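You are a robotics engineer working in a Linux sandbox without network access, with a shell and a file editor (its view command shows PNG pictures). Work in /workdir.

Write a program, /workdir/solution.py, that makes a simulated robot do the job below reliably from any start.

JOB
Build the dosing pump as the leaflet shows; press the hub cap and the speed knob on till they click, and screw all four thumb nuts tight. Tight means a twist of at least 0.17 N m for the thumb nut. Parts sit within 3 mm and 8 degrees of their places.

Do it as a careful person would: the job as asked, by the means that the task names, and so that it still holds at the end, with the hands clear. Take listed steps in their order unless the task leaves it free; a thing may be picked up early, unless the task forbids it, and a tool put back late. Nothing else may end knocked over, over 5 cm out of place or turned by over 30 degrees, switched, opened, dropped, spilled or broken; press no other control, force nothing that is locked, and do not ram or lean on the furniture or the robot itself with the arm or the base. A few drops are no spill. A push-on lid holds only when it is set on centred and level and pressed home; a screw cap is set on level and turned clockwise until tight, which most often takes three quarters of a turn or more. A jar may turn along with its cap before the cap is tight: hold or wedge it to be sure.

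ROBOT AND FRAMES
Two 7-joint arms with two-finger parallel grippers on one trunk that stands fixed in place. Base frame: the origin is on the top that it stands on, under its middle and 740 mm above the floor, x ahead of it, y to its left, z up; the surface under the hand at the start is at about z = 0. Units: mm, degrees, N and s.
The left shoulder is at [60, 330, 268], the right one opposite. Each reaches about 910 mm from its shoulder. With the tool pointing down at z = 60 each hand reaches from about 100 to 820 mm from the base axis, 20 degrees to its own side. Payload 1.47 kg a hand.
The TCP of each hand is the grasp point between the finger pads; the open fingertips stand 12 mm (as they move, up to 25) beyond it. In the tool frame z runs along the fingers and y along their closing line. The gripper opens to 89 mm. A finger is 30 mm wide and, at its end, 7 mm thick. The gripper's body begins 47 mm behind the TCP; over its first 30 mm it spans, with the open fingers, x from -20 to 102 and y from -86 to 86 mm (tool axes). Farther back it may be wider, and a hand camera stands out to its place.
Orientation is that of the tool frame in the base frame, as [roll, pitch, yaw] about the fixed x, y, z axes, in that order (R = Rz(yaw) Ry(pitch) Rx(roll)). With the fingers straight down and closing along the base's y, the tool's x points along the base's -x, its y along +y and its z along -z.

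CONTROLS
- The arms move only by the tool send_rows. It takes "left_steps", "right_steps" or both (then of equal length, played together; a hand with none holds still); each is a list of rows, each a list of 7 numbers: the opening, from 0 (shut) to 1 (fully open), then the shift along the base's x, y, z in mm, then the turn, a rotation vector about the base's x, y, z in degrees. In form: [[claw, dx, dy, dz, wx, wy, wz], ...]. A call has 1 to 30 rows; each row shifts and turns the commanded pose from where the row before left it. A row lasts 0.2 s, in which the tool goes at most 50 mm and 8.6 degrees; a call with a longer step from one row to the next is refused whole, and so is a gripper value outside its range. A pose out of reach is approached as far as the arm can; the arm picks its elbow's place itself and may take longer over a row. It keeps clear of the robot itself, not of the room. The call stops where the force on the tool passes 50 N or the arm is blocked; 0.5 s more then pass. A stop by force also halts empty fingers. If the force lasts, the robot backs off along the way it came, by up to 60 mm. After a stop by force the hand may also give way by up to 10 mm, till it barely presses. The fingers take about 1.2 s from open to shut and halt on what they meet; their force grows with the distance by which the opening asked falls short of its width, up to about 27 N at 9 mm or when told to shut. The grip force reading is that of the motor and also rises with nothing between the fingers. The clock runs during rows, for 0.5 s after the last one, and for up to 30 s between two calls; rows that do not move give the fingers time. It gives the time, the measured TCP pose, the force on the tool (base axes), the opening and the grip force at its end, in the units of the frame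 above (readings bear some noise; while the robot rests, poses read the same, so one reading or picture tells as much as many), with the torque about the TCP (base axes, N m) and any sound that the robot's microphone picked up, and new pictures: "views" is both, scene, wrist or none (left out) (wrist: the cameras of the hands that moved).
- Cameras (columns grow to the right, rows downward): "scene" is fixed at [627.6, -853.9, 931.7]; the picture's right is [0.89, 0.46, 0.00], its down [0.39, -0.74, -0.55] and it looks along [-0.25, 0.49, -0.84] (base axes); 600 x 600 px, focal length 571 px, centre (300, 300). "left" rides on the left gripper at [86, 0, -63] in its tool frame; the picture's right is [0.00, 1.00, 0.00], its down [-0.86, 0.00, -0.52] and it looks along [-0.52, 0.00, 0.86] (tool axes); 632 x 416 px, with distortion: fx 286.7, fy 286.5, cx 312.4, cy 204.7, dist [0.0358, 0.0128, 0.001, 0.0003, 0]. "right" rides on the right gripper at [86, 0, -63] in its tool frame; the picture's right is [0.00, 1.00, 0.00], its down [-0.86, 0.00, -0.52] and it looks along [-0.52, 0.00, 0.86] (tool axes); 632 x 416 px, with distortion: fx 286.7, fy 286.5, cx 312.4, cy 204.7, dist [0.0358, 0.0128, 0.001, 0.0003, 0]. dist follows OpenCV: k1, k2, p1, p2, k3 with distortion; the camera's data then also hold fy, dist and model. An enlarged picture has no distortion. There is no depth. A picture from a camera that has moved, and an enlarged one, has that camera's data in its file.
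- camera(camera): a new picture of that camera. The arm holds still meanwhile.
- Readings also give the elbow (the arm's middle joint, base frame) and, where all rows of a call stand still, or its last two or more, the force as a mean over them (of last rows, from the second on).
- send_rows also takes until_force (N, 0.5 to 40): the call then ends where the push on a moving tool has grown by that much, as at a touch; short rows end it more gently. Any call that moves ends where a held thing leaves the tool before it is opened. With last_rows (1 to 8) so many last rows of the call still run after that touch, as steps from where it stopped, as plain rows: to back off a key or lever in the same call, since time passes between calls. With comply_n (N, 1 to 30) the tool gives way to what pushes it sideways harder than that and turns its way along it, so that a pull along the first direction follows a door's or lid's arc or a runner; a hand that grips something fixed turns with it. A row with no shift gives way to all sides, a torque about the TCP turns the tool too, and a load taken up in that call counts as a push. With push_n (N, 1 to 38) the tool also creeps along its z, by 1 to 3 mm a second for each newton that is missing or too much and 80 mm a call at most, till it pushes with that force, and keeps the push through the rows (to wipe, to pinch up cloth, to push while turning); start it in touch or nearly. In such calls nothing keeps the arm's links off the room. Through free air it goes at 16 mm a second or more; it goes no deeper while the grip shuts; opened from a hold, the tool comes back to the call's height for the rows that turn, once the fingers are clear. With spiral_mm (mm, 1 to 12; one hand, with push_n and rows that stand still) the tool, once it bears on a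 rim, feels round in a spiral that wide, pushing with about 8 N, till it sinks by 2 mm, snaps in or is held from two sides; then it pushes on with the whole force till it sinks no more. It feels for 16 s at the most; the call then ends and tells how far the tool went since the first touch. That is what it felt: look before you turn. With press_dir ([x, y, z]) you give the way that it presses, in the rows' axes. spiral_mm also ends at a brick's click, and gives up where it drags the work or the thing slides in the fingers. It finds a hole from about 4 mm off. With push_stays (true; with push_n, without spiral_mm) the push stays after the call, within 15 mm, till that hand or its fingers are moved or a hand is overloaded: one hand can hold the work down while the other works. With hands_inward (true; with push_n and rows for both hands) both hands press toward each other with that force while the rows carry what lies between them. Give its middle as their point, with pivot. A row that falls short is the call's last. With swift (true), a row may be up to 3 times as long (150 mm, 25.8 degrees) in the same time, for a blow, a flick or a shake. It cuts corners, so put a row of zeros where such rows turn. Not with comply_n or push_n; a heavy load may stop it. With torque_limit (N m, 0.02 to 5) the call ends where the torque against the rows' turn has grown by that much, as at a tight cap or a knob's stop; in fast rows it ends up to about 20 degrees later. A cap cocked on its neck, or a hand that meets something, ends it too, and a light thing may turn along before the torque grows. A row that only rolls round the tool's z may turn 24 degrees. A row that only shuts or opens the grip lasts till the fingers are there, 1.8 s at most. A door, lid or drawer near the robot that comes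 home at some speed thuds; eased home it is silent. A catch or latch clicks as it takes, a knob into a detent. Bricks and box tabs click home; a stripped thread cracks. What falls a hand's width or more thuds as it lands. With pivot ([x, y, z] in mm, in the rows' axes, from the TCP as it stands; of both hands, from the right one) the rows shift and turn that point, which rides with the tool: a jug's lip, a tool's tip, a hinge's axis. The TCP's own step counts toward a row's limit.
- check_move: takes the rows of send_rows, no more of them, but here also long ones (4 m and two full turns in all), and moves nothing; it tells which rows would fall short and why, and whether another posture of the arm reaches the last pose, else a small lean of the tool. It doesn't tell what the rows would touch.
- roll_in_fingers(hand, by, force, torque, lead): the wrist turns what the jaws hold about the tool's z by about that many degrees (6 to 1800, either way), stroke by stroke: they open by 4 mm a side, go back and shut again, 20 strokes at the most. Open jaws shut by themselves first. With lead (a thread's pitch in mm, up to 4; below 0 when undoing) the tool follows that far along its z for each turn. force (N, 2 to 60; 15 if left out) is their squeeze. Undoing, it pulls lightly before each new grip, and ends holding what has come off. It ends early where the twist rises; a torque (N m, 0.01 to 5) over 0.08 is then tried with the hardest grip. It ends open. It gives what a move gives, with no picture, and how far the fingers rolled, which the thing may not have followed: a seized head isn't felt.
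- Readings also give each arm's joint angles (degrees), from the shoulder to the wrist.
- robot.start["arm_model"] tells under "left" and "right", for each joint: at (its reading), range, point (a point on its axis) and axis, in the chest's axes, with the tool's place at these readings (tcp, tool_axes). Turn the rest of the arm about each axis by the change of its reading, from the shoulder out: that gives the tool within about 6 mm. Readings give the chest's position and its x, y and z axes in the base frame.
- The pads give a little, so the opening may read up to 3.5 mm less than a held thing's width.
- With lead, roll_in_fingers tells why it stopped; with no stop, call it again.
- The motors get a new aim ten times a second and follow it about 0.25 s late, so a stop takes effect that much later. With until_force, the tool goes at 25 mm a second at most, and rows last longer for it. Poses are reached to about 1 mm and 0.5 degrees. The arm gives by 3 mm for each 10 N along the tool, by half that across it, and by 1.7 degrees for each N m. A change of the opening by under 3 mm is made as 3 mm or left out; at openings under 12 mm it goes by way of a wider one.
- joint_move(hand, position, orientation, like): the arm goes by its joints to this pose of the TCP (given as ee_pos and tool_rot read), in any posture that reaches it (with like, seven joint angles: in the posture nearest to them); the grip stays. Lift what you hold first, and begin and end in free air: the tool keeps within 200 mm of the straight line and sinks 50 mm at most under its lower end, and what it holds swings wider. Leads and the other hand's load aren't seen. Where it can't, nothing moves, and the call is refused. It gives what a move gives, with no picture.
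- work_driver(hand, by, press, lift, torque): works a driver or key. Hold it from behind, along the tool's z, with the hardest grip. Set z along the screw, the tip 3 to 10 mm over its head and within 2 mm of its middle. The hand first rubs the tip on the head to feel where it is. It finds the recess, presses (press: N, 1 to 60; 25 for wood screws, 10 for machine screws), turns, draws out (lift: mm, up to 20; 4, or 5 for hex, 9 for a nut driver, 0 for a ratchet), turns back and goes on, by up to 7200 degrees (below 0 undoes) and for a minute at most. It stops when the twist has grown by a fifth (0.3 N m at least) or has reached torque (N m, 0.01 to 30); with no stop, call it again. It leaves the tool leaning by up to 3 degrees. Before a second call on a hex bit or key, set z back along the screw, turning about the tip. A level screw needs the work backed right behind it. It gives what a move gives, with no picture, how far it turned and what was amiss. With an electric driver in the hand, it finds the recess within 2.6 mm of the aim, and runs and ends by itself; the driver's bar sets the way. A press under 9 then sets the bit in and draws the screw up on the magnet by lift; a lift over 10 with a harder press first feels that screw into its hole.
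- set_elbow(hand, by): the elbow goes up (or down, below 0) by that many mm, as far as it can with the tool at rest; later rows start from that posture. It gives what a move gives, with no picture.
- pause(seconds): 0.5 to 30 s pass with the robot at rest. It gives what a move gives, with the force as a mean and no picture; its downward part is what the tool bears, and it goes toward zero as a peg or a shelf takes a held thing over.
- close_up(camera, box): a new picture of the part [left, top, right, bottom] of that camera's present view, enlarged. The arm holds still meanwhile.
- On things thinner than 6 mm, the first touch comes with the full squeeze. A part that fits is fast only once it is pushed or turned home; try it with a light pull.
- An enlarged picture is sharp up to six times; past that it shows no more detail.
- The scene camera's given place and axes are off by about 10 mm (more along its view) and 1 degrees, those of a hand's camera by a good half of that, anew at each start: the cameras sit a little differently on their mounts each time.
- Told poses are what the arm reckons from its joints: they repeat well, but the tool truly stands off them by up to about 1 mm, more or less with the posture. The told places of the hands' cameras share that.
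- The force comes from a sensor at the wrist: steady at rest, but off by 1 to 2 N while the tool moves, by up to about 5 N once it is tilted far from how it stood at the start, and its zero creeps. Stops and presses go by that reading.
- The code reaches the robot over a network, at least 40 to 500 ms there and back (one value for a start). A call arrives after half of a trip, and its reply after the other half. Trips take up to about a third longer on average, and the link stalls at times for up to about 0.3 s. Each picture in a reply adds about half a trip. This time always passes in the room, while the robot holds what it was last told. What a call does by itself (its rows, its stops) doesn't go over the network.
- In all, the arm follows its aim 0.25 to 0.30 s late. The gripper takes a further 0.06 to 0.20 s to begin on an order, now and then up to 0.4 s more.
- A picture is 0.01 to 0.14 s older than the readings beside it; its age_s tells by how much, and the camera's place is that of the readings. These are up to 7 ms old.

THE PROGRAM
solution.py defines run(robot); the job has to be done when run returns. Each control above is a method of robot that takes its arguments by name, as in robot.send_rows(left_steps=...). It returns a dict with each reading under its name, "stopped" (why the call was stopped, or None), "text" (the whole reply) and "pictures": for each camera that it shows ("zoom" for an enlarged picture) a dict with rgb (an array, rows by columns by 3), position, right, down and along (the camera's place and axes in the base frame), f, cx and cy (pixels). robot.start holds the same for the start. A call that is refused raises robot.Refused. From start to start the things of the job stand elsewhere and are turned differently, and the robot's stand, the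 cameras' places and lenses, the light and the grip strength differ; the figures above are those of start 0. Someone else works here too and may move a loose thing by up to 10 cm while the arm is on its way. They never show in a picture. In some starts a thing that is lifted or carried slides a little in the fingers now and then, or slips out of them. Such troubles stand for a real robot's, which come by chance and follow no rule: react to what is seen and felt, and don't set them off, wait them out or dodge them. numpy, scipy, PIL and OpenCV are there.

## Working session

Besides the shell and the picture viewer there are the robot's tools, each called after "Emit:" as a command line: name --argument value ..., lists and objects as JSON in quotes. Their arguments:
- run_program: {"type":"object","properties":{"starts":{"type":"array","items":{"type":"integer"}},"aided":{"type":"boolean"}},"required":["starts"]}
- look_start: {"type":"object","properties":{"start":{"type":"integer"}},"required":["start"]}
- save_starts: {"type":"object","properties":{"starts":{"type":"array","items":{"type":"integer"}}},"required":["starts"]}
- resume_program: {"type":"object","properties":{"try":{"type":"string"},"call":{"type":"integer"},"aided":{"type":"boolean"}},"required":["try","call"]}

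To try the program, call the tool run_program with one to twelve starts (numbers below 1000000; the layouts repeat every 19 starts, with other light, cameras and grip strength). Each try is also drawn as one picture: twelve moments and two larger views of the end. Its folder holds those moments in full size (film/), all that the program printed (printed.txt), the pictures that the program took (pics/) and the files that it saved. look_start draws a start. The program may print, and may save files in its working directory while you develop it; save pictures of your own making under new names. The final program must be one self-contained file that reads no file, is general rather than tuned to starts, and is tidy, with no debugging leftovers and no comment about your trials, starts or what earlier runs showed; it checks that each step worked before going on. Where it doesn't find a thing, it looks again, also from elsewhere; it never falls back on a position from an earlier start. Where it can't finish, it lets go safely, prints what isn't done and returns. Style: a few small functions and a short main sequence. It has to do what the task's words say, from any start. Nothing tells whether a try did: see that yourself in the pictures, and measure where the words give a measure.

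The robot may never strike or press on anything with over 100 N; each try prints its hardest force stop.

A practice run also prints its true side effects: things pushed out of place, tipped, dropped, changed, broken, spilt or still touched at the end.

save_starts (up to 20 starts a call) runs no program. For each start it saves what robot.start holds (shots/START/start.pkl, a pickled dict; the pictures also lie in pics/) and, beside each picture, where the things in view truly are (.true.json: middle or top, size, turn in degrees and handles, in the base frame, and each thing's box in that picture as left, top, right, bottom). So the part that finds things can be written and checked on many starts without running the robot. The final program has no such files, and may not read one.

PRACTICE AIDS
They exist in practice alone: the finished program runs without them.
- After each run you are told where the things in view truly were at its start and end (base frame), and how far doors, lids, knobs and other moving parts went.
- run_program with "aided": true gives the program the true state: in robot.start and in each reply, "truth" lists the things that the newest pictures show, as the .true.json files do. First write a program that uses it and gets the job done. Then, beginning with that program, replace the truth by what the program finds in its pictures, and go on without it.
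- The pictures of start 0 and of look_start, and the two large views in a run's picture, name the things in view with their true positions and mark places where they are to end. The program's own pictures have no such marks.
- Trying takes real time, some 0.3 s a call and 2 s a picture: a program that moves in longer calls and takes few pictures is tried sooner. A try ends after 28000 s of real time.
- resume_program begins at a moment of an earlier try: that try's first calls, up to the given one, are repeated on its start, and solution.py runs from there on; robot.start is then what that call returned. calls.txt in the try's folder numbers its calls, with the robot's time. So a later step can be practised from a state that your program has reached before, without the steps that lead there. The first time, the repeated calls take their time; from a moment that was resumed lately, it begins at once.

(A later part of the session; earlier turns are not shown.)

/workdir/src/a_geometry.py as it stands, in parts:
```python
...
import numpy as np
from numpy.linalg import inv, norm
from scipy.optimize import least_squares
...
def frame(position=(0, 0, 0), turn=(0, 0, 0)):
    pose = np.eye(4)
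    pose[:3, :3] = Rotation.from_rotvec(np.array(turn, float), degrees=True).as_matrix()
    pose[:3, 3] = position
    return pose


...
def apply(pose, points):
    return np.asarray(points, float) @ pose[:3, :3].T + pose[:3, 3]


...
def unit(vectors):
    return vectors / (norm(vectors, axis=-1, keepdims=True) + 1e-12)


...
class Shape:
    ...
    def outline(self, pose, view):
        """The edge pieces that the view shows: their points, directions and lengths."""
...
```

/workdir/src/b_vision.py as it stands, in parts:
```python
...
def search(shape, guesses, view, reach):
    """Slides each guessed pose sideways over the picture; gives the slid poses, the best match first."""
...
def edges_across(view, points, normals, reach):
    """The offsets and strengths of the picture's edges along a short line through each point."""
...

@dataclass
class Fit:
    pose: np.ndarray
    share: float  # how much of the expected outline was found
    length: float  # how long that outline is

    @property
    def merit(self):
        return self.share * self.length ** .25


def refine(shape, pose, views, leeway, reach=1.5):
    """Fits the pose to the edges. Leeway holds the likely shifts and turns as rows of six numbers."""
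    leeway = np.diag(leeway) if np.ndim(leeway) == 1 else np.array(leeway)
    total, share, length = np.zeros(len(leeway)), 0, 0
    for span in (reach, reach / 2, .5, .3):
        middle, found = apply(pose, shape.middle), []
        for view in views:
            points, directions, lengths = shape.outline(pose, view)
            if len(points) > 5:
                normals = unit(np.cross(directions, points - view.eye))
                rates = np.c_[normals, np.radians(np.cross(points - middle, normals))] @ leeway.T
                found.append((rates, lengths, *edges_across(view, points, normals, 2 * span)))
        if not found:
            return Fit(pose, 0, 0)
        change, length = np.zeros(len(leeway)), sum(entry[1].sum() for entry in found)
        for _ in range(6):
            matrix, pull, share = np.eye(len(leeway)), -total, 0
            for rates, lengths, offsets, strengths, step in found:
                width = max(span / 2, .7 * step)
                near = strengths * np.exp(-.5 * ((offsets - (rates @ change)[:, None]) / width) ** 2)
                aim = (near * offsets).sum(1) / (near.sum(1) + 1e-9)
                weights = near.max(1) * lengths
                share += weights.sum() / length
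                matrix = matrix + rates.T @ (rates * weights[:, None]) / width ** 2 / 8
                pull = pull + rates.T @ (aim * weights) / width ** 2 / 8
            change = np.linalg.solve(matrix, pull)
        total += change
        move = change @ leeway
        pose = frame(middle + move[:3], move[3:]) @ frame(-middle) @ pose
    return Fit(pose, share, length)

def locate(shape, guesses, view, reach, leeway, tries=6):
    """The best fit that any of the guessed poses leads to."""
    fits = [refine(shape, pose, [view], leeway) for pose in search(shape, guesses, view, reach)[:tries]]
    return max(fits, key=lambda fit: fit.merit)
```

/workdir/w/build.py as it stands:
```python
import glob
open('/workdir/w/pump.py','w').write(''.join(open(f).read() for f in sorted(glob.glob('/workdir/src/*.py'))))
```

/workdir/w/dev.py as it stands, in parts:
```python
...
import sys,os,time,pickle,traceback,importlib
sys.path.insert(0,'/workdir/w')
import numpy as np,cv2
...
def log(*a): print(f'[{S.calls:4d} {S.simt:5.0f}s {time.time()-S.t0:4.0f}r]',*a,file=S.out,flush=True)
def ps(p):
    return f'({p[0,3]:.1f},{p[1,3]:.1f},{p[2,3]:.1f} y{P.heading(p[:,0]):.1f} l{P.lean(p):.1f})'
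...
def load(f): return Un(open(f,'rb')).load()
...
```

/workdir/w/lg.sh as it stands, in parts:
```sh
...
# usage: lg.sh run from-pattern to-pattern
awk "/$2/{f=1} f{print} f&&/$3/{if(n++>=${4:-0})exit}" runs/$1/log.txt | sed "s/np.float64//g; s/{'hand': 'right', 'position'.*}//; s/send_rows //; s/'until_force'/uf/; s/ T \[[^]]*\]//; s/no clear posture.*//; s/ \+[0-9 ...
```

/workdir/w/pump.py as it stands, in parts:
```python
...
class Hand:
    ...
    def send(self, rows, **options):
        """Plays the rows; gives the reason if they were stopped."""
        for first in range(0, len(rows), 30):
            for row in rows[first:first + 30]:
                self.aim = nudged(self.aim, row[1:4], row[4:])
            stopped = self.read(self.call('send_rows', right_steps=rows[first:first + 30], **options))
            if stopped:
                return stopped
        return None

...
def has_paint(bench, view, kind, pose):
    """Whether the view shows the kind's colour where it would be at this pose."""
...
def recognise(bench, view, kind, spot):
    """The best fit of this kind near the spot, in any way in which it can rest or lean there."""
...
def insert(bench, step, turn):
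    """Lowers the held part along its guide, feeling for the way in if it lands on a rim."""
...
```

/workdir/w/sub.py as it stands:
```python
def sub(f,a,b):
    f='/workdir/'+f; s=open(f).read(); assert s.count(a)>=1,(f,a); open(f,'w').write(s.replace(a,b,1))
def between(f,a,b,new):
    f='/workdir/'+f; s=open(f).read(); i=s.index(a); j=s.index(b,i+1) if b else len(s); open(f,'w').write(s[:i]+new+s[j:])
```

```bash
cd /workdir && for f in runs/02[35]*/log.txt; do grep -B7 -A6 "spiral" $f | grep -v "travel\|set_elbow" | sed "s/np.float64//g; s/send_rows //; s/'until_force'/uf/; s/ T \[[^]]*\]//; s/ \+[0-9]*s \+[0-9]*r\]/]/; s/the right tool went since the first touch//" | cut -c1-170; done | head -120
```

```text
[ 822]   fit#568 KNOB (380.5,-354.1,139.2 y134.7 l0.8) d=[-0.36 -0.07 -0.05] t=[ 0.68  0.23 -0.06] share=0.20 len=173
[ 822]   fit#569 KNOB (382.0,-355.4,139.3 y134.8 l7.9) d=[ 0.14 -0.25 -0.02] t=[-0.03  0.03 -0.05] share=0.11 len=159
[ 822]   fit#570 KNOB (382.6,-355.7,139.8 y134.8 l16.4) d=[-0.3   0.48  0.13] t=[-0.41 -0.28 -0.08] share=0.11 len=144
[ 822] hold [-0.13  0.73 29.72] axis [  0.57  -0.16 -57.3 ] w 27.7
[ 822] aim (377.3,-349.4,93.1 roll138 tilt0.6 wr315)
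[ 824]   n=9 {uf: 8} [ 377.  -349.5  103.9] w 27.7 F [-1.3  0.6  5.3] 
[ 825]   feel left 1.8 off goal [-0.26  0.05 10.69] [-0.05  0.12 -0.04]
[ 826]   n=3 {'push_n': 10, 'spiral_mm': 3} [ 376.4 -349.2   93.6] w 27.7 F [0.3 0.2 1.1] : [-0.7, 0.1, -10.3] | stopped in row 3 (right hand): it sank and bears again, o
[ 827]   n=2 {uf: 4} [ 376.8 -349.2   93.6] w 27.7 F [0.6 0.2 1. ] stopped in row 2 TOUCH
[ 827]   feel left 2.5 off goal [-0.46  0.25  0.49] [-0.   -0.21  0.  ]
[ 830]   fit#571 KNOB (377.4,-350.1,64.3 y135.1 l0.2) d=[ 0.43 -0.07 -0.1 ] t=[0.06 0.24 0.01] share=0.56 len=208
[ 835]   fit#572 LANDMARKS (310.5,-283.6,0.3 y-44.8 l0.0) d=[ 0.13  0.09 -0.05] t=[0.   0.   0.09] share=0.80 len=68
[ 837]   n=25 {uf: 14} [ 378.4 -349.9  106.6] w 0.0 F [ 0.5 -0.1  2.1] stopped in row 11 TOUCH
[ 173]   fit#60 LANDMARKS (298.1,-383.1,0.1 y128.9 l0.0) d=[-0.24 -0.2  -0.02] t=[0.   0.   0.15] share=0.89 len=211
[ 174]   fit#61 DRIVE (298.9,-383.3,66.3 y129.3 l0.5) d=[-0.02 -0.3   0.04] t=[-0.    0.   -0.13] share=0.79 len=294
[ 175]   fit#62 PIN (318.2,-391.0,147.3 y144.2 l0.4) d=[-0.32 -0.07  0.15] t=[-0.15 -0.23  0.01] share=0.78 len=47
[ 175] hold [-5.34  0.24 44.61] axis [ -0.07   0.21 -57.3 ] w 8.0
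[ 175] aim (322.9,-393.8,114.0 roll158 tilt-0.0 wr270)
[ 177]   n=8 {uf: 8} [ 323.1 -393.8  118.4] w 8.0 F [-0.4  0.7  1.1] stopped in row 8 TOUCH
[ 177]   feel left 2.4 off goal [ 0.17 -0.04  4.44] [-0.12  0.02  0.03]
[ 178]   n=3 {'push_n': 10, 'spiral_mm': 3} [ 324.1 -393.   108.1] w 8.0 F [-0.9 -0.1 10.8] : [0.5, 0.7, -9.9]
[ 179]   n=2 {uf: 4} [ 323.9 -392.7  108.6] w 8.0 F [ 2.5 -1.3  0.4] stopped in row 2 TOUCH
[ 179]   feel left 2.6 off goal [ 0.97  1.06 -5.36] [-0.08  0.12  0.22]
[ 182]   fit#63 PIN (318.5,-389.7,70.7 y144.5 l0.3) d=[-0.07  0.79  1.35] t=[-0.32 -0.02  0.03] share=0.84 len=71
[ 182] CHECKPOINT 4 call 182
[ 182] === STEP 4 roller pin
[ 184] direct roller pin (187.8,-140.0,4.3 y0.0 l0.0) ('pick', '(185.3,-144.4,49.2 roll184 tilt-0.0 wr224)', 'turn', 315)
--
[ 195]   fit#65 LANDMARKS (298.6,-382.7,0.4 y128.8 l0.0) d=[0.49 0.36 0.3 ] t=[ 0.    0.   -0.12] share=0.78 len=379
[ 196]   fit#66 DRIVE (298.3,-383.0,66.6 y130.0 l0.5) d=[-1.11 -0.33  0.02] t=[ 0.   -0.    0.71] share=0.67 len=318
[ 197]   fit#67 PIN (295.8,-362.7,148.0 y84.4 l0.5) d=[0.01 0.36 0.23] t=[-0.39 -0.2  -0.01] share=0.81 len=47
[ 197] hold [ 4.71 -0.05 44.35] axis [ -0.47   0.34 -57.3 ] w 8.0
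[ 197] aim (294.9,-358.3,114.1 roll93 tilt-0.8 wr237)
[ 199]   n=9 {uf: 8} [ 295.7 -358.2  118.4] w 8.0 F [0.1 0.3 0.3] stopped in row 9 TOUCH
[ 199]   feel left 2.5 off goal [0.76 0.06 4.33] [-0.02  0.04 -0.07]
[ 200]   n=3 {'push_n': 10, 'spiral_mm': 3} [ 295.3 -356.3  108.2] w 8.0 F [-0.1 -0.3  8.2] : [-0.8, 1.8, -5.3]
[ 201]   n=2 {uf: 4} [ 294.2 -356.4  108.3] w 8.0 F [ 2.6 -1.3  1.8] 
[ 202]   feel left 2.9 off goal [-0.84  1.96 -5.87] [-0.11 -0.45 -1.82]
[ 206]   fit#68 PIN (294.6,-361.9,69.2 y84.4 l0.7) d=[-1.4  -0.03 -0.41] t=[ 0.18 -0.21  0.05] share=0.83 len=64
[ 206] CHECKPOINT 5 call 206
[ 206] === STEP 5 roller
[ 206] direct roller (72.9,-2.4,9.3 y44.7 l90.0) None
[ 184]   fit#70 PIN (503.0,-223.9,147.4 y-162.9 l0.4) d=[-0.02 -0.98  0.1 ] t=[ 0.01 -0.49 -0.01] share=0.64 len=61
[ 184] hold [-5.56  0.97 44.63] axis [ -0.48  -0.13 -57.3 ] w 8.0
[ 184] aim (507.8,-221.4,114.3 roll184 tilt-0.5 wr464)
[ 186]   n=8 {uf: 8} [ 508.5 -221.5  117.5] w 8.0 F [-0.1 -0.3  2.8] 
[ 186]   feel left 1.4 off goal [ 0.67 -0.1   3.21] [ 0.07 -0.32 -0.12]
[ 187]   n=4 {uf: 6} [ 508.7 -221.6  117.6] w 8.0 F [-0.3 -0.4  1.3] stopped in row 3 TOUCH
[ 187]   feel left 6.3 off goal [ 0.87 -0.2   3.31] [ 0.02 -0.14 -0.09]
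[ 188]   n=3 {'push_n': 10, 'spiral_mm': 3} [ 507.4 -223.2  112.2] w 8.0 F [ 0.  -0.4  1.3] : [-1.3, -1.6, -5.2] | stopped in row 3 (right hand): it sank and bears again,
[ 189]   n=1 {uf: 4} [ 507.7 -223.1  112.2] w 8.0 F [-0.4 -0.3  2.8] 
[ 189]   feel left 1.0 off goal [-0.13 -1.7  -2.09] [ 0.07 -0.17 -0.05]
[ 192]   fit#71 PIN (502.6,-224.7,70.4 y-163.2 l0.2) d=[ 0.11 -0.88  0.65] t=[ 0.11 -0.09 -0.01] share=0.82 len=71
[ 192] CHECKPOINT 4 call 192
[ 192] === STEP 4 roller pin
[ 194] direct roller pin (256.5,-114.7,3.5 y-0.0 l0.0) ('pick', '(252.9,-118.2,48.3 roll177 tilt-0.0 wr286)', 'turn', 315)
[ 676]   fit#542 LANDMARKS (244.8,-414.6,0.9 y23.1 l0.0) d=[-0.39 -0.33  0.05] t=[0.   0.   0.15] share=0.77 len=149
[ 677]   fit#543 DIAL (244.9,-414.5,0.9 y23.0 l0.0) d=[ 0.2  -0.04 -0.01] t=[ 0.    0.   -0.09] share=0.87 len=139
[ 678]   fit#544 KNOB (330.5,-376.7,148.1 y-157.2 l0.5) d=[-1.22  0.68  0.11] t=[0.04 0.59 0.04] share=0.63 len=161
[ 678] hold [-0.47 -1.14 28.78] axis [  0.53   0.27 -57.3 ] w 27.8
[ 678] aim (332.0,-378.6,92.7 roll213 tilt0.5 wr273)
[ 680]   n=9 {uf: 8} [ 331.8 -378.3  104.4] w 27.8 F [-2.5  1.7  7. ] 
[ 681]   feel left 2.8 off goal [-0.38  0.25 11.55] [0.21 0.22 0.15]
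[ 682]   n=3 {'push_n': 10, 'spiral_mm': 3} [ 330.5 -378.2   93.2] w 27.8 F [-0.2  1.2  2.4] : [-1.5, 0.0, -11.1] | stopped in row 3 (right hand): it sank and bears again
[ 683]   n=2 {uf: 4} [ 330.8 -378.3   93.2] w 27.8 F [0.  1.2 2.1] stopped in row 2 TOUCH
[ 683]   feel left 2.6 off goal [-1.18  0.25  0.55] [-0.06 -0.43 -0.  ]
[ 686]   fit#545 KNOB (331.4,-377.4,64.6 y-156.9 l0.2) d=[ 0.19  0.23 -0.27] t=[ 0.02  0.22 -0.04] share=0.73 len=208
[ 691]   fit#546 LANDMARKS (244.6,-414.9,0.9 y23.1 l0.0) d=[-0.17 -0.31  0.03] t=[ 0.    0.   -0.07] share=0.85 len=63
[ 693]   n=25 {uf: 14} [ 332.1 -377.7  106.2] w 0.0 F [-0.2  1.4  2.4] stopped in row 11 TOUCH
[ 206]   fit#80 LANDMARKS (343.8,-256.8,1.2 y-70.3 l0.0) d=[0.2  0.04 0.12] t=[0.   0.   0.11] share=0.75 len=380
[ 207]   fit#81 DRIVE (344.3,-256.4,67.5 y-70.2 l0.2) d=[0.11 0.05 0.09] t=[-0.   -0.    0.08] share=0.71 len=320
[ 208]   fit#82 PIN (340.3,-276.8,148.0 y-115.4 l0.6) d=[0.37 0.04 0.06] t=[ 0.14  0.47 -0.  ] share=0.83 len=48
[ 208] hold [ 4.97  0.16 44.74] axis [  0.08   0.49 -57.3 ] w 8.1
[ 208] aim (338.0,-281.6,115.2 roll235 tilt0.2 wr280)
[ 210]   n=9 {uf: 8} [ 338.5 -281.4  119.2] w 8.1 F [-1.8 -0.8  4.7] 
[ 211]   feel left 2.1 off goal [0.3  0.08 3.53] [ 0.13 -0.09  0.19]
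[ 212]   n=3 {'push_n': 10, 'spiral_mm': 3} [ 335.5 -277.   113. ] w 8.1 F [0.8 2.5 0.4] : [-3.6, 4.7, -1.4] | stopped in row 3 (right hand): it sank and bears again, or 
[ 213]   n=1 {uf: 4} [ 335.5 -276.9  112.6] w 8.1 F [1.6 1.5 0.9] 
[ 213]   feel left 0.4 off goal [-2.5   4.68 -2.57] [-0.44 -0.85  0.59]
[ 216]   fit#83 PIN (340.5,-277.2,70.6 y-115.2 l0.2) d=[ 0.03 -0.07  0.22] t=[ 0.02 -0.05  0.  ] share=0.11 len=65
[ 219]   fit#84 PIN (340.5,-277.1,70.1 y-115.3 l0.0) d=[ 0.    0.13 -0.22] t=[-0.14 -0.06 -0.01] share=0.15 len=69
[ 319]   fit#218 PIN (315.1,-374.9,139.0 y-177.6 l0.4) d=[ 0.26  0.08 -0.06] t=[-0.09  0.16  0.01] share=0.23 len=58
[ 319]   fit#219 PIN (318.3,-374.7,138.8 y-177.5 l8.8) d=[-0.2   0.03  0.05] t=[ 0.23 -0.2   0.12] share=0.22 len=58
[ 319]   fit#220 PIN (321.9,-374.5,138.9 y-177.5 l16.4) d=[-0.12 -0.    0.  ] t=[0.15 0.23 0.18] share=0.20 len=66
[ 319] hold [-4.25 -0.6  44.76] axis [ -0.15   0.19 -57.3 ] w 8.1
[ 319] aim (313.2,-374.1,113.3 roll193 tilt0.3 wr255)
[ 321]   n=9 {uf: 8} [ 313.9 -373.7  117.5] w 8.1 F [-1.3  0.8  3.6] 
[ 322]   feel left 2.3 off goal [0.98 0.79 4.19] [-0.12  0.03  0.05]
[ 323]   n=3 {'push_n': 10, 'spiral_mm': 3} [ 315.3 -372.   109.8] w 8.1 F [ 2.4 -4.1  7.3] : [0.9, 1.6, -2.9]
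[ 324]   n=1 {uf: 4} [ 315.7 -371.9  110. ] w 8.1 F [ 0.1 -0.4  0.9] stopped in row 1 TOUCH
[ 324]   feel left 0.5 off goal [ 2.48  2.19 -3.31] [-0.26 -0.44  0.1 ]
[ 328]   fit#221 PIN (308.7,-373.6,68.9 y-177.5 l0.4) d=[-0.18  0.99  0.34] t=[-0.06  0.04 -0.05] share=0.80 len=71
[ 328] CHECKPOINT 5 call 328
[ 328] === STEP 5 roller
[ 329]   check: (row 14: the arm would meet the robot's body; short by 8.0 mm and 0.0 degrees; no clear posture reaches the last pose from here; it does with the tool tur
[ 844]   fit#450 KNOB (398.1,-272.4,147.5 y-164.9 l0.7) d=[-0.55  0.4  -0.05] t=[-0.2   0.82  0.14] share=0.62 len=163
[ 844] hold [-0.74 -0.53 29.25] axis [  0.84   0.02 -57.29] w 27.6
[ 844] aim (399.1,-272.8,92.4 roll185 tilt0.8 wr339)
[ 845]   n=5 {} [ 399.7 -272.6  109.4] w 27.6 F [-0.2 -0.6 -1. ] hardest press of base, trunk or arm so far: 56 N | stops so far: 1
[ 846]   n=8 {uf: 8} [ 400.  -272.7  104.2] w 27.6 F [-2.2 -1.1  4.5] hardest press of base, trunk or arm so far: 56 N | stops so far: 1
[ 847]   n=1 {} [ 399.7 -272.8  103.9] w 27.6 F [-0.4 -0.6 -0.4] hardest press of base, trunk or arm so far: 56 N | stops so far: 1
[ 847]   feel left 2.9 off goal [ 0.64  0.05 11.48] [-0.01  0.11 -0.15]
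[ 848]   n=3 {'push_n': 10, 'spiral_mm': 3} [ 398.7 -273.2   93.5] w 27.6 F [-0.2 -0.5  0.8] : [-1.2, -0.3, -10.7] | hardest press of base, trunk or arm so far: 56 N | st
[ 849]   n=2 {uf: 4} [ 399.1 -273.1   93.5] w 27.6 F [-0.3 -0.7  0.3] hardest press of base, trunk or arm so far: 56 N | stops so far: 1 | stopped in row 2 TOUCH
[ 849]   feel left 3.1 off goal [ 0.04 -0.25  1.08] [ 0.09 -0.34  0.  ]
[ 850]   n=2 {} [ 399.1 -273.1   93.4] w 34.1 F [ 0.  -0.8 -0.7] hardest press of base, trunk or arm so far: 56 N | stops so far: 1
[ 851]   n=4 {} [ 399.1 -272.9  153.3] w 34.1 F [-0.1 -0.8 -1. ] hardest press of base, trunk or arm so far: 56 N | stops so far: 1
[ 852]   fit#451 KNOB (398.8,-272.8,64.2 y-164.7 l0.4) d=[ 0.3  -0.35  0.05] t=[0.08 0.4  0.1 ] share=0.72 len=207
[ 854]   n=2 {} [ 399.1 -272.9  153.2] w 0.0 F [-0.1 -0.7 -0.9] hardest press of base, trunk or arm so far: 56 N | stops so far: 1
```

```bash
cd /workdir && cp -r src w/src_025 && cat > w/e1.py <<'EOF'
import sys; sys.path.insert(0,'/workdir/w')
from sub import *
# ---- vision: direction-balanced share
between('src/b_vision.py','@dataclass\nclass Fit:','def locate(','''@dataclass
class Fit:
    pose: np.ndarray
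    share: float = 0  # how much of the expected outline was found
    spread: float = 0  # the same, with all directions in the picture counting alike
    length: float = 0  # how long that outline is

    @property
    def merit(self):
        return self.spread * self.length ** .25


def refine(shape, pose, views, leeway, reach=1.5):
    """Fits the pose to the edges. Leeway holds the likely shifts and turns as rows of six numbers."""
    leeway = np.diag(leeway) if np.ndim(leeway) == 1 else np.array(leeway)
    total = np.zeros(len(leeway))
    for span in (reach, reach / 2, .5, .3):
        middle, pieces = apply(pose, shape.middle), []
        for view in views:
            points, directions, lengths = shape.outline(pose, view)
            if len(points) > 5:
                normals = unit(np.cross(directions, points - view.eye))
                rates = np.c_[normals, np.radians(np.cross(points - middle, normals))] @ leeway.T
                edges = edges_across(view, points, normals, 2 * span)
                pieces.append((rates, unit(normals @ view.pose[:3, :2]), lengths, *edges))
        if not pieces:
            return Fit(pose)
        change = np.zeros(len(leeway))
        for _ in range(6):
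            matrix, pull, found, expected = np.eye(len(leeway)), -total, 0, 0
            for rates, across, lengths, offsets, strengths, step in pieces:
                width = max(span / 2, .7 * step)
                near = strengths * np.exp(-.5 * ((offsets - (rates @ change)[:, None]) / width) ** 2)
                aim = (near * offsets).sum(1) / (near.sum(1) + 1e-9)
                weights = near.max(1) * lengths
                found, expected = found + across.T * weights @ across, expected + across.T * lengths @ across
                matrix = matrix + rates.T * weights @ rates / width ** 2 / 8
                pull = pull + rates.T @ (aim * weights) / width ** 2 / 8
            change = np.linalg.solve(matrix, pull)
        total += change
        move = change @ leeway
        pose = frame(middle + move[:3], move[3:]) @ frame(-middle) @ pose
    spread = np.sqrt(abs(det(found)) / det(expected + 2 * np.eye(2)))
    return Fit(pose, found.trace() / expected.trace(), spread, expected.trace())


''')
sub('src/a_geometry.py','import inv, norm','import det, inv, norm')
EOF
python3 w/e1.py && python3 w/build.py && cat > w/t_rec.py <<'EOF'
import sys,re,glob,time; sys.path.insert(0,'/workdir/w')
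from dev import *
K={k.name:k for k in P.KINDS}
for r in sys.argv[2:]:
    b,_,_=load(f'/workdir/runs/{r}/cp_stock.pkl')
    for l in open(f'/workdir/runs/{r}/log.txt'):
        m=re.match(r'\[ *(\d+).*\] examine ([a-z ]+) \[(.*?)\] -> (.*)',l)
        if m and re.search(sys.argv[1],m[2]):
            try: v=load(f'/workdir/runs/{r}/view{int(m[1]):04d}.pkl')[0]
            except Exception: continue
            kind=K[m[2]]; spot=np.array(m[3].split(),float)
            rivals=[o for o in P.KINDS if o is kind or kind.paint and o.paint==kind.paint]
            fit,kk=max(((P.recognise(b,v,o,spot),o) for o in rivals),key=lambda p:p[0].merit)
            print(r[-2:],m[1],kk.name,ps(fit.pose),f'share {fit.share:.2f} spread {fit.spread:.2f} len {fit.length:.0f} paint',P.has_paint(b,v,kk,fit.pose),'| was',m[4][-42:],flush=True)
EOF
(python3 w/t_rec.py 'knob|pin' 025_start49 025_start53 025_start56 > w/o1.txt 2>&1 &) ; python3 w/t_rec.py 'roller$|nut|fitting' 025_start43 023_start30 > w/o2.txt 2>&1; sleep 20; cat w/o1.txt w/o2.txt; grep -h "LANDMARKS" runs/025_start43/log.txt | head -10 | cut -c18-200;  grep -h "LANDMARKS\|calibrated\|large MOTOR" runs/025_start54/log.txt | head -24 | cut -c18-200
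```

```text
49 61 roller pin (116.1,-55.8,4.7 y-0.0 l0.0) share 0.76 spread 0.69 len 92 paint True | was   22.7 ]), '(116.1,-55.8,4.7 y-0.0 l0.0)')
49 64 roller pin (152.1,-90.3,4.7 y0.1 l0.0) share 0.71 spread 0.66 len 81 paint True | was ,  22.7 ]), '(152.1,-90.3,4.7 y0.1 l0.0)')
49 67 roller pin (188.6,-125.0,4.7 y0.0 l0.0) share 0.65 spread 0.59 len 82 paint True | was   22.7 ]), '(188.6,-125.0,4.7 y0.0 l0.0)')
49 105 speed knob (519.5,-582.9,27.3 y139.5 l92.0) share 0.27 spread 0.28 len 114 paint True | was None
49 108 speed knob (540.7,-554.0,26.5 y-39.5 l88.2) share 0.30 spread 0.36 len 129 paint True | was None
49 111 speed knob (770.5,-508.7,27.2 y-40.9 l91.0) share 0.44 spread 0.37 len 158 paint True | was None
49 114 speed knob (604.6,-704.0,29.7 y136.3 l99.4) share 0.25 spread 0.22 len 114 paint True | was None
49 117 speed knob (542.4,-550.3,27.2 y-41.6 l92.5) share 0.33 spread 0.37 len 125 paint True | was None
49 120 speed knob (662.5,-411.7,25.9 y-27.8 l70.1) share 0.31 spread 0.31 len 123 paint True | was .81]), '(682.8,-403.8,27.0 y-38.4 l78.3)')
49 749 speed knob (655.6,-425.6,27.3 y140.7 l91.5) share 0.20 spread 0.21 len 146 paint True | was None
49 758 speed knob (507.0,-593.0,29.9 y135.8 l99.6) share 0.41 spread 0.25 len 158 paint True | was None
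49 761 speed knob (652.7,-423.3,27.7 y142.5 l95.8) share 0.27 spread 0.28 len 142 paint True | was None
49 764 speed knob (758.0,-521.8,26.9 y138.9 l89.3) share 0.39 spread 0.35 len 140 paint True | was None
49 767 speed knob (637.0,-688.8,25.7 y-132.1 l67.3) share 0.42 spread 0.34 len 158 paint True | was None
49 770 speed knob (492.0,-549.3,20.0 y48.2 l116.1) share 0.37 spread 0.14 len 141 paint True | was 67]), '(509.4,-560.4,20.7 y-131.9 l63.9)')
49 782 speed knob (497.1,-551.6,31.9 y48.1 l115.2) share 0.37 spread 0.15 len 140 paint True | was 66]), '(509.9,-562.2,24.8 y-131.8 l64.8)')
49 817 speed knob (273.4,-380.6,0.7 y0.1 l0.0) share 0.60 spread 0.59 len 182 paint True | was    9.7 ]), '(273.4,-380.6,0.7 y0.1 l0.0)')
49 834 speed knob (308.9,-347.6,14.5 y-43.3 l85.9) share 0.93 spread 0.30 len 54 paint True | was .1 ]), '(296.1,-360.0,16.7 y136.1 l94.1)')
53 63 roller pin (123.4,-68.1,5.0 y0.1 l0.0) share 0.72 spread 0.66 len 76 paint True | was ,  23.  ]), '(123.4,-68.1,5.0 y0.1 l0.0)')
53 66 roller pin (158.8,-103.2,5.0 y0.1 l0.0) share 0.72 spread 0.65 len 80 paint True | was   23.  ]), '(158.8,-103.2,5.0 y0.1 l0.0)')
53 69 roller pin (194.1,-138.8,5.0 y-0.1 l0.0) share 0.68 spread 0.63 len 81 paint True | was  23.  ]), '(194.1,-138.8,5.0 y-0.1 l0.0)')
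53 103 speed knob (558.9,-719.3,32.3 y31.7 l111.5) share 0.31 spread 0.29 len 114 paint True | was None
53 107 speed knob (240.9,28.3,1.0 y-0.0 l0.0) share 0.64 spread 0.63 len 210 paint True | was ,  10.  ]), '(240.9,28.3,1.0 y-0.0 l0.0)')
53 229 roller pin (342.2,-279.2,63.6 y1.5 l18.2) share 0.64 spread 0.57 len 65 paint True | was 94.58]), '(347.7,-278.2,77.4 y1.3 l17.6)')
53 246 roller pin (350.1,-281.1,64.0 y2.3 l22.0) share 0.57 spread 0.52 len 67 paint True | was None
53 258 roller pin (123.8,-71.3,6.2 y-1.4 l24.4) share 0.51 spread 0.46 len 49 paint True | was  22.64]), '(123.8,-71.3,6.2 y-1.5 l24.4)')
53 309 roller pin (123.7,-71.3,6.2 y-1.4 l24.3) share 0.52 spread 0.46 len 49 paint True | was  22.62]), '(123.7,-71.3,6.2 y-1.5 l24.4)')
53 344 speed knob (545.4,-725.9,30.4 y128.7 l102.7) share 0.45 spread 0.32 len 158 paint True | was None
53 347 speed knob (240.6,28.3,1.0 y-0.1 l0.0) share 0.64 spread 0.63 len 210 paint True | was 3,  10. ]), '(240.6,28.3,1.0 y-0.1 l0.0)')
53 363 roller pin (127.0,-52.6,13.0 y-0.0 l0.0) share 0.34 spread 0.34 len 79 paint True | was None
53 374 roller pin (123.7,-71.1,6.3 y-1.5 l24.3) share 0.51 spread 0.46 len 49 paint True | was  22.62]), '(123.7,-71.1,6.2 y-1.5 l24.3)')
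53 390 roller pin (127.5,-52.6,13.0 y-0.0 l0.0) share 0.33 spread 0.32 len 79 paint True | was None
53 401 roller pin (123.6,-71.2,6.3 y-1.4 l24.6) share 0.52 spread 0.46 len 48 paint True | was  22.7 ]), '(123.6,-71.2,6.3 y-1.4 l24.6)')
56 62 roller pin (72.6,-81.5,4.0 y0.0 l0.0) share 0.81 spread 0.76 len 56 paint True | was 1,  22.03]), '(72.6,-81.5,4.0 y0.0 l0.0)')
56 65 roller pin (108.7,-116.3,4.0 y-0.1 l0.0) share 0.67 spread 0.61 len 80 paint True | was  22.03]), '(108.7,-116.3,4.0 y-0.1 l0.0)')
56 68 roller pin (144.6,-150.9,4.0 y-0.1 l0.0) share 0.64 spread 0.56 len 91 paint True | was  22.03]), '(144.6,-150.9,4.0 y-0.1 l0.0)')
56 104 speed knob (291.1,13.2,-0.0 y-0.2 l0.0) share 0.50 spread 0.49 len 210 paint True | was    9.  ]), '(291.1,13.2,-0.0 y-0.2 l0.0)')
56 516 speed knob (291.0,12.8,0.0 y-0.1 l0.0) share 0.51 spread 0.50 len 210 paint True | was ,   9.  ]), '(291.0,12.8,0.0 y-0.1 l0.0)')
43 74 thumb nut (417.5,-460.0,-0.5 y0.0 l0.0) share 0.64 spread 0.63 len 211 paint True | was   7.5 ]), '(417.5,-460.0,-0.5 y0.0 l0.0)')
43 77 thumb nut (723.8,-572.1,-0.5 y-0.2 l0.0) share 0.64 spread 0.63 len 211 paint True | was  7.5 ]), '(723.8,-572.1,-0.5 y-0.2 l0.0)')
43 80 thumb nut (507.2,-573.5,-0.5 y-0.1 l0.0) share 0.64 spread 0.63 len 211 paint True | was  7.5 ]), '(507.2,-573.5,-0.5 y-0.1 l0.0)')
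43 83 thumb nut (353.3,-396.8,1.7 y-0.4 l0.6) share 0.77 spread 0.76 len 211 paint True | was   9.72]), '(353.3,-396.8,1.7 y-0.4 l0.6)')
43 86 roller (133.5,-187.3,-0.5 y-0.0 l0.0) share 0.69 spread 0.67 len 159 paint True | was  9.5 ]), '(133.5,-187.3,-0.5 y-0.0 l0.0)')
43 89 roller (53.4,-88.3,-0.5 y-0.0 l0.0) share 0.89 spread 0.87 len 165 paint True | was    9.5 ]), '(53.4,-88.3,-0.5 y-0.0 l0.0)')
43 92 roller (270.4,-247.0,8.5 y37.3 l90.0) share 0.69 spread 0.64 len 67 paint True | was  8.5 ]), '(270.4,-247.0,8.5 y37.3 l90.0)')
43 95 inlet fitting (714.4,-331.4,-0.5 y-110.6 l0.0) share 0.64 spread 0.63 len 264 paint True | was .  ]), '(714.4,-331.4,-0.5 y-110.6 l0.0)')
43 98 outlet fitting (589.6,-622.5,-0.5 y-141.5 l0.0) share 0.63 spread 0.62 len 263 paint True | was .  ]), '(589.6,-622.5,-0.5 y-141.5 l0.0)')
43 293 roller (424.7,-651.3,-0.5 y0.1 l0.0) share 0.75 spread 0.73 len 175 paint True | was   9.5 ]), '(424.7,-651.3,-0.5 y0.1 l0.0)')
43 329 roller (269.8,-247.2,8.5 y37.4 l90.0) share 0.67 spread 0.63 len 66 paint True | was None
43 338 roller (269.9,-247.4,8.5 y37.3 l90.0) share 0.66 spread 0.62 len 66 paint True | was None
43 341 roller (270.0,-247.5,8.5 y37.3 l90.0) share 0.71 spread 0.69 len 97 paint True | was  8.5 ]), '(270.0,-247.5,8.5 y37.3 l90.0)')
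43 353 roller (270.0,-247.4,8.5 y37.3 l90.0) share 0.67 spread 0.62 len 65 paint True | was  8.5 ]), '(270.0,-247.4,8.5 y37.3 l90.0)')
43 401 thumb nut (507.5,-573.9,-0.5 y0.1 l0.0) share 0.62 spread 0.61 len 211 paint True | was   7.5 ]), '(507.5,-573.9,-0.5 y0.1 l0.0)')
43 404 thumb nut (723.7,-572.2,-0.5 y-0.1 l0.0) share 0.75 spread 0.73 len 211 paint True | was   7.5]), '(723.7,-572.2,-0.5 y-0.1 l0.0)')
43 408 thumb nut (417.5,-460.1,-0.5 y-0.0 l0.0) share 0.60 spread 0.59 len 211 paint True | was  7.5 ]), '(417.5,-460.1,-0.5 y-0.0 l0.0)')
43 411 thumb nut (352.4,-396.6,-0.5 y0.1 l0.0) share 0.63 spread 0.62 len 210 paint True | was   7.5 ]), '(352.4,-396.6,-0.5 y0.1 l0.0)')
43 414 roller (270.2,-247.1,8.5 y37.2 l90.0) share 0.67 spread 0.66 len 108 paint True | was  8.5 ]), '(270.2,-247.1,8.5 y37.2 l90.0)')
43 417 inlet fitting (714.1,-331.1,-0.5 y-110.6 l0.0) share 0.64 spread 0.63 len 263 paint True | was .  ]), '(714.1,-331.1,-0.5 y-110.6 l0.0)')
43 421 outlet fitting (589.3,-622.4,-0.5 y-141.4 l0.0) share 0.62 spread 0.62 len 267 paint True | was .  ]), '(589.3,-622.4,-0.5 y-141.4 l0.0)')
43 437 roller (270.4,-247.1,8.5 y37.3 l90.0) share 0.65 spread 0.60 len 66 paint True | was None
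43 446 roller (270.2,-247.3,8.5 y37.4 l90.0) share 0.64 spread 0.60 len 66 paint True | was None
43 449 roller (270.2,-247.5,8.5 y37.4 l90.0) share 0.70 spread 0.67 len 93 paint True | was  8.5 ]), '(270.2,-247.5,8.5 y37.4 l90.0)')
43 461 roller (270.1,-247.3,8.5 y37.3 l90.0) share 0.68 spread 0.63 len 65 paint True | was None
43 470 roller (270.1,-247.2,8.5 y37.4 l90.0) share 0.66 spread 0.62 len 65 paint True | was None
43 473 roller (270.3,-247.3,8.5 y37.4 l90.0) share 0.70 spread 0.68 len 97 paint True | was  8.5 ]), '(270.3,-247.3,8.5 y37.4 l90.0)')
30 68 thumb nut (537.7,-560.5,12.6 y-0.0 l0.0) share 0.68 spread 0.67 len 211 paint True | was 20.56]), '(537.7,-560.5,12.6 y-0.0 l0.0)')
30 71 thumb nut (764.1,-432.6,0.6 y0.1 l0.0) share 0.61 spread 0.59 len 203 paint True | was    8.56]), '(764.1,-432.6,0.6 y0.1 l0.0)')
30 75 thumb nut (685.4,-354.3,0.6 y0.0 l0.0) share 0.64 spread 0.63 len 211 paint True | was    8.56]), '(685.4,-354.3,0.6 y0.0 l0.0)')
30 78 thumb nut (631.1,-693.5,13.1 y16.7 l90.0) share 0.66 spread 0.63 len 161 paint True | was 3.06]), '(631.1,-693.5,13.1 y16.7 l90.0)')
30 81 roller (103.1,-210.1,0.6 y-0.1 l0.0) share 0.83 spread 0.81 len 159 paint True | was  10.56]), '(103.1,-210.1,0.6 y-0.1 l0.0)')
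30 85 roller (198.9,-341.0,0.6 y-0.3 l0.0) share 0.82 spread 0.80 len 158 paint True | was  10.56]), '(198.9,-341.0,0.6 y-0.3 l0.0)')
30 89 roller (114.1,42.6,0.6 y0.3 l0.0) share 0.90 spread 0.87 len 158 paint True | was 2,  10.56]), '(114.1,42.5,0.6 y0.3 l0.0)')
30 92 inlet fitting (420.5,-538.3,0.6 y-148.3 l0.0) share 0.66 spread 0.65 len 270 paint True | was 5.06]), '(420.5,-538.3,0.6 y-148.3 l0.0)')
30 95 outlet fitting (549.5,-664.6,18.2 y-102.5 l90.3) share 0.30 spread 0.26 len 270 paint True | was 1.32]), '(548.8,-664.1,10.7 y61.8 l82.7)')
30 321 roller (425.1,-651.4,0.6 y0.1 l0.0) share 0.78 spread 0.77 len 175 paint True | was   10.56]), '(425.1,-651.4,0.6 y0.1 l0.0)')
30 394 roller (422.5,-650.0,0.6 y0.0 l0.0) share 0.76 spread 0.75 len 175 paint True | was   10.56]), '(422.5,-650.0,0.6 y0.0 l0.0)')
30 551 outlet fitting (572.8,-680.8,9.4 y-17.8 l90.0) share 0.56 spread 0.59 len 344 paint True | was 9.36]), '(572.8,-680.8,9.4 y-17.8 l90.0)')
30 571 outlet fitting (534.8,-353.2,9.4 y85.7 l90.0) share 0.61 spread 0.63 len 292 paint True | was  9.36]), '(534.8,-353.2,9.4 y85.8 l90.0)')
30 591 outlet fitting (538.8,-370.3,0.6 y-123.9 l0.0) share 0.59 spread 0.59 len 269 paint True | was 5.06]), '(538.8,-370.3,0.6 y-123.9 l0.0)')
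30 717 roller (605.7,-492.8,29.3 y56.6 l118.4) share 0.28 spread 0.22 len 146 paint False | was None
30 726 thumb nut (732.2,-493.0,25.1 y34.6 l90.0) share 0.58 spread 0.53 len 161 paint True | was 5.06]), '(732.2,-493.0,25.1 y34.6 l90.0)')
30 746 thumb nut (528.9,-367.7,12.1 y85.3 l90.4) share 0.62 spread 0.60 len 165 paint True | was 3.06]), '(529.4,-367.7,13.1 y85.2 l90.0)')
30 766 thumb nut (537.7,-367.4,0.6 y-0.0 l0.0) share 0.67 spread 0.65 len 213 paint True | was   8.56]), '(537.7,-367.4,0.6 y-0.0 l0.0)')
r]   fit#1 LANDMARKS (480.5,-239.5,3.9 y-57.4 l0.5) d=[-3.86 -0.56  3.84] t=[-0.25  0.47  0.16] share=0.56 len=445
r]   fit#2 LANDMARKS (481.7,-238.3,3.2 y-57.2 l0.7) d=[-4.07 -0.74  3.03] t=[ 0.57 -0.4   0.3 ] share=0.44 len=431
r]   fit#3 LANDMARKS (486.9,-243.3,-0.2 y-56.0 l1.5) d=[ 1.34 -1.91  0.49] t=[-1.46 -0.51  1.52] share=0.52 len=453
r]   fit#4 LANDMARKS (487.8,-237.5,5.4 y-57.5 l0.5) d=[2.8  1.86 5.6 ] t=[-0.54  0.07  0.03] share=0.60 len=428
r]   fit#5 LANDMARKS (487.8,-235.1,3.0 y-56.8 l0.2) d=[2.94 3.86 3.03] t=[-0.22  0.04  0.67] share=0.45 len=429
r]   fit#6 LANDMARKS (484.4,-236.9,2.4 y-55.9 l0.2) d=[ 0.29 -0.05  1.44] t=[ 0.01 -0.18 -0.28] share=0.58 len=445
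r]   fit#7 LANDMARKS (482.2,-234.5,4.8 y-56.2 l0.5) d=[-1.4   3.16  4.  ] t=[-0.47  0.18 -0.57] share=0.74 len=433
r]   fit#8 LANDMARKS (484.6,-236.3,1.6 y-55.7 l0.1) d=[0.75 0.72 0.7 ] t=[-0.04 -0.07 -0.04] share=0.58 len=453
r]   fit#9 LANDMARKS (483.2,-236.1,5.8 y-56.1 l0.1) d=[-0.72  0.71  4.79] t=[ 0.02 -0.05 -0.47] share=0.79 len=428
r]   fit#10 LANDMARKS (482.9,-235.0,5.5 y-56.1 l0.4) d=[-0.37  2.18  4.46] t=[-0.19  0.35 -0.49] share=0.72 len=429
r] large MOTOR (296.5,-384.8,0.0 y47.2 l0.0)
r]   fit#1 LANDMARKS (285.0,-382.2,-1.5 y47.4 l0.7) d=[-10.56   1.73  -1.55] t=[0.5  0.55 0.21] share=0.37 len=434
r]   fit#2 LANDMARKS (286.9,-385.5,-4.0 y47.2 l0.3) d=[-9.5  -0.08 -4.09] t=[-0.34  0.05  0.01] share=0.45 len=442
r]   fit#3 LANDMARKS (288.1,-385.9,-1.9 y48.3 l0.3) d=[-8.76 -0.2  -1.98] t=[-0.28  0.03  1.15] share=0.35 len=454
r]   fit#4 LANDMARKS (290.8,-384.0,-0.0 y46.9 l1.1) d=[-4.31  2.11 -0.53] t=[-0.78  0.71 -0.26] share=0.43 len=427
r]   fit#5 LANDMARKS (292.0,-382.6,-4.3 y47.1 l0.6) d=[-5.13  1.44 -4.05] t=[ 0.41 -0.37 -0.08] share=0.45 len=445
r]   fit#6 LANDMARKS (288.9,-378.3,-3.1 y46.9 l0.4) d=[-0.53  3.76 -2.17] t=[ 0.06 -0.39 -0.3 ] share=0.38 len=435
r]   fit#7 LANDMARKS (289.4,-383.0,-1.8 y47.2 l0.3) d=[ 0.19 -0.26 -0.97] t=[-0.24 -0.2   0.06] share=0.45 len=442
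r]   fit#8 LANDMARKS (285.6,-380.6,-2.5 y46.9 l0.5) d=[-2.98  2.35 -1.86] t=[-0.47  0.11 -0.27] share=0.50 len=454
r]   fit#9 LANDMARKS (289.2,-381.9,-0.6 y47.0 l0.3) d=[0.52 0.82 0.11] t=[-0.27  0.05 -0.11] share=0.41 len=426
r]   fit#10 LANDMARKS (288.5,-382.2,-2.7 y46.9 l0.3) d=[-0.18 -0.56 -1.86] t=[ 0.27  0.01 -0.29] share=0.45 len=443
r] calibrated [-2.77  2.08 -6.04] [ 0.01  0.01 -0.37] motor (288.9,-381.0,1.9 y47.4 l0.0) centre [ 309.19 -358.89   70.89]
r] large MOTOR (290.1,-380.6,0.0 y46.7 l0.0)
r]   fit#20 LANDMARKS (289.5,-379.1,-5.0 y47.0 l0.5) d=[-1.08  2.44 -5.08] t=[-0.49 -0.2   0.31] share=0.76 len=434
r]   fit#21 LANDMARKS (290.1,-382.0,-5.1 y47.1 l0.5) d=[-0.81 -0.61 -5.11] t=[-0.36 -0.35  0.39] share=0.78 len=441
r]   fit#22 LANDMARKS (286.1,-378.9,-4.7 y46.9 l0.6) d=[-5.12  1.49 -4.41] t=[ 0.16 -0.59  0.24] share=0.81 len=455
r]   fit#23 LANDMARKS (289.6,-379.9,-5.1 y47.0 l0.6) d=[-1.17 -0.   -4.88] t=[ 0.47 -0.32  0.27] share=0.78 len=427
r]   fit#24 LANDMARKS (288.9,-381.0,-4.9 y47.0 l0.5) d=[-1.51 -1.17 -4.75] t=[ 0.46 -0.1   0.25] share=0.79 len=445
r]   fit#25 LANDMARKS (289.2,-380.2,-0.8 y47.2 l0.1) d=[-0.02 -0.06 -0.25] t=[ 0.01 -0.14  0.04] share=0.76 len=434
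r]   fit#26 LANDMARKS (288.9,-380.1,-0.6 y47.2 l0.0) d=[-0.03 -0.01 -0.08] t=[0.02 0.02 0.  ] share=0.78 len=441
r]   fit#27 LANDMARKS (288.6,-379.4,-1.1 y47.2 l0.2) d=[-0.58  0.48 -0.46] t=[ 0.15 -0.1   0.01] share=0.81 len=455
r]   fit#28 LANDMARKS (289.6,-380.5,-0.2 y47.1 l0.2) d=[ 0.35 -0.36  0.3 ] t=[-0.03 -0.15 -0.06] share=0.77 len=427
r]   fit#29 LANDMARKS (289.3,-380.1,-0.5 y47.1 l0.2) d=[0.02 0.1  0.07] t=[-0.05 -0.17 -0.02] share=0.79 len=445
r] calibrated [ -3.67   0.38 -11.25] [-0.52  0.23 -0.48] motor (289.0,-380.1,-0.5 y47.2 l0.0) centre [ 309.37 -358.14   68.49]
```

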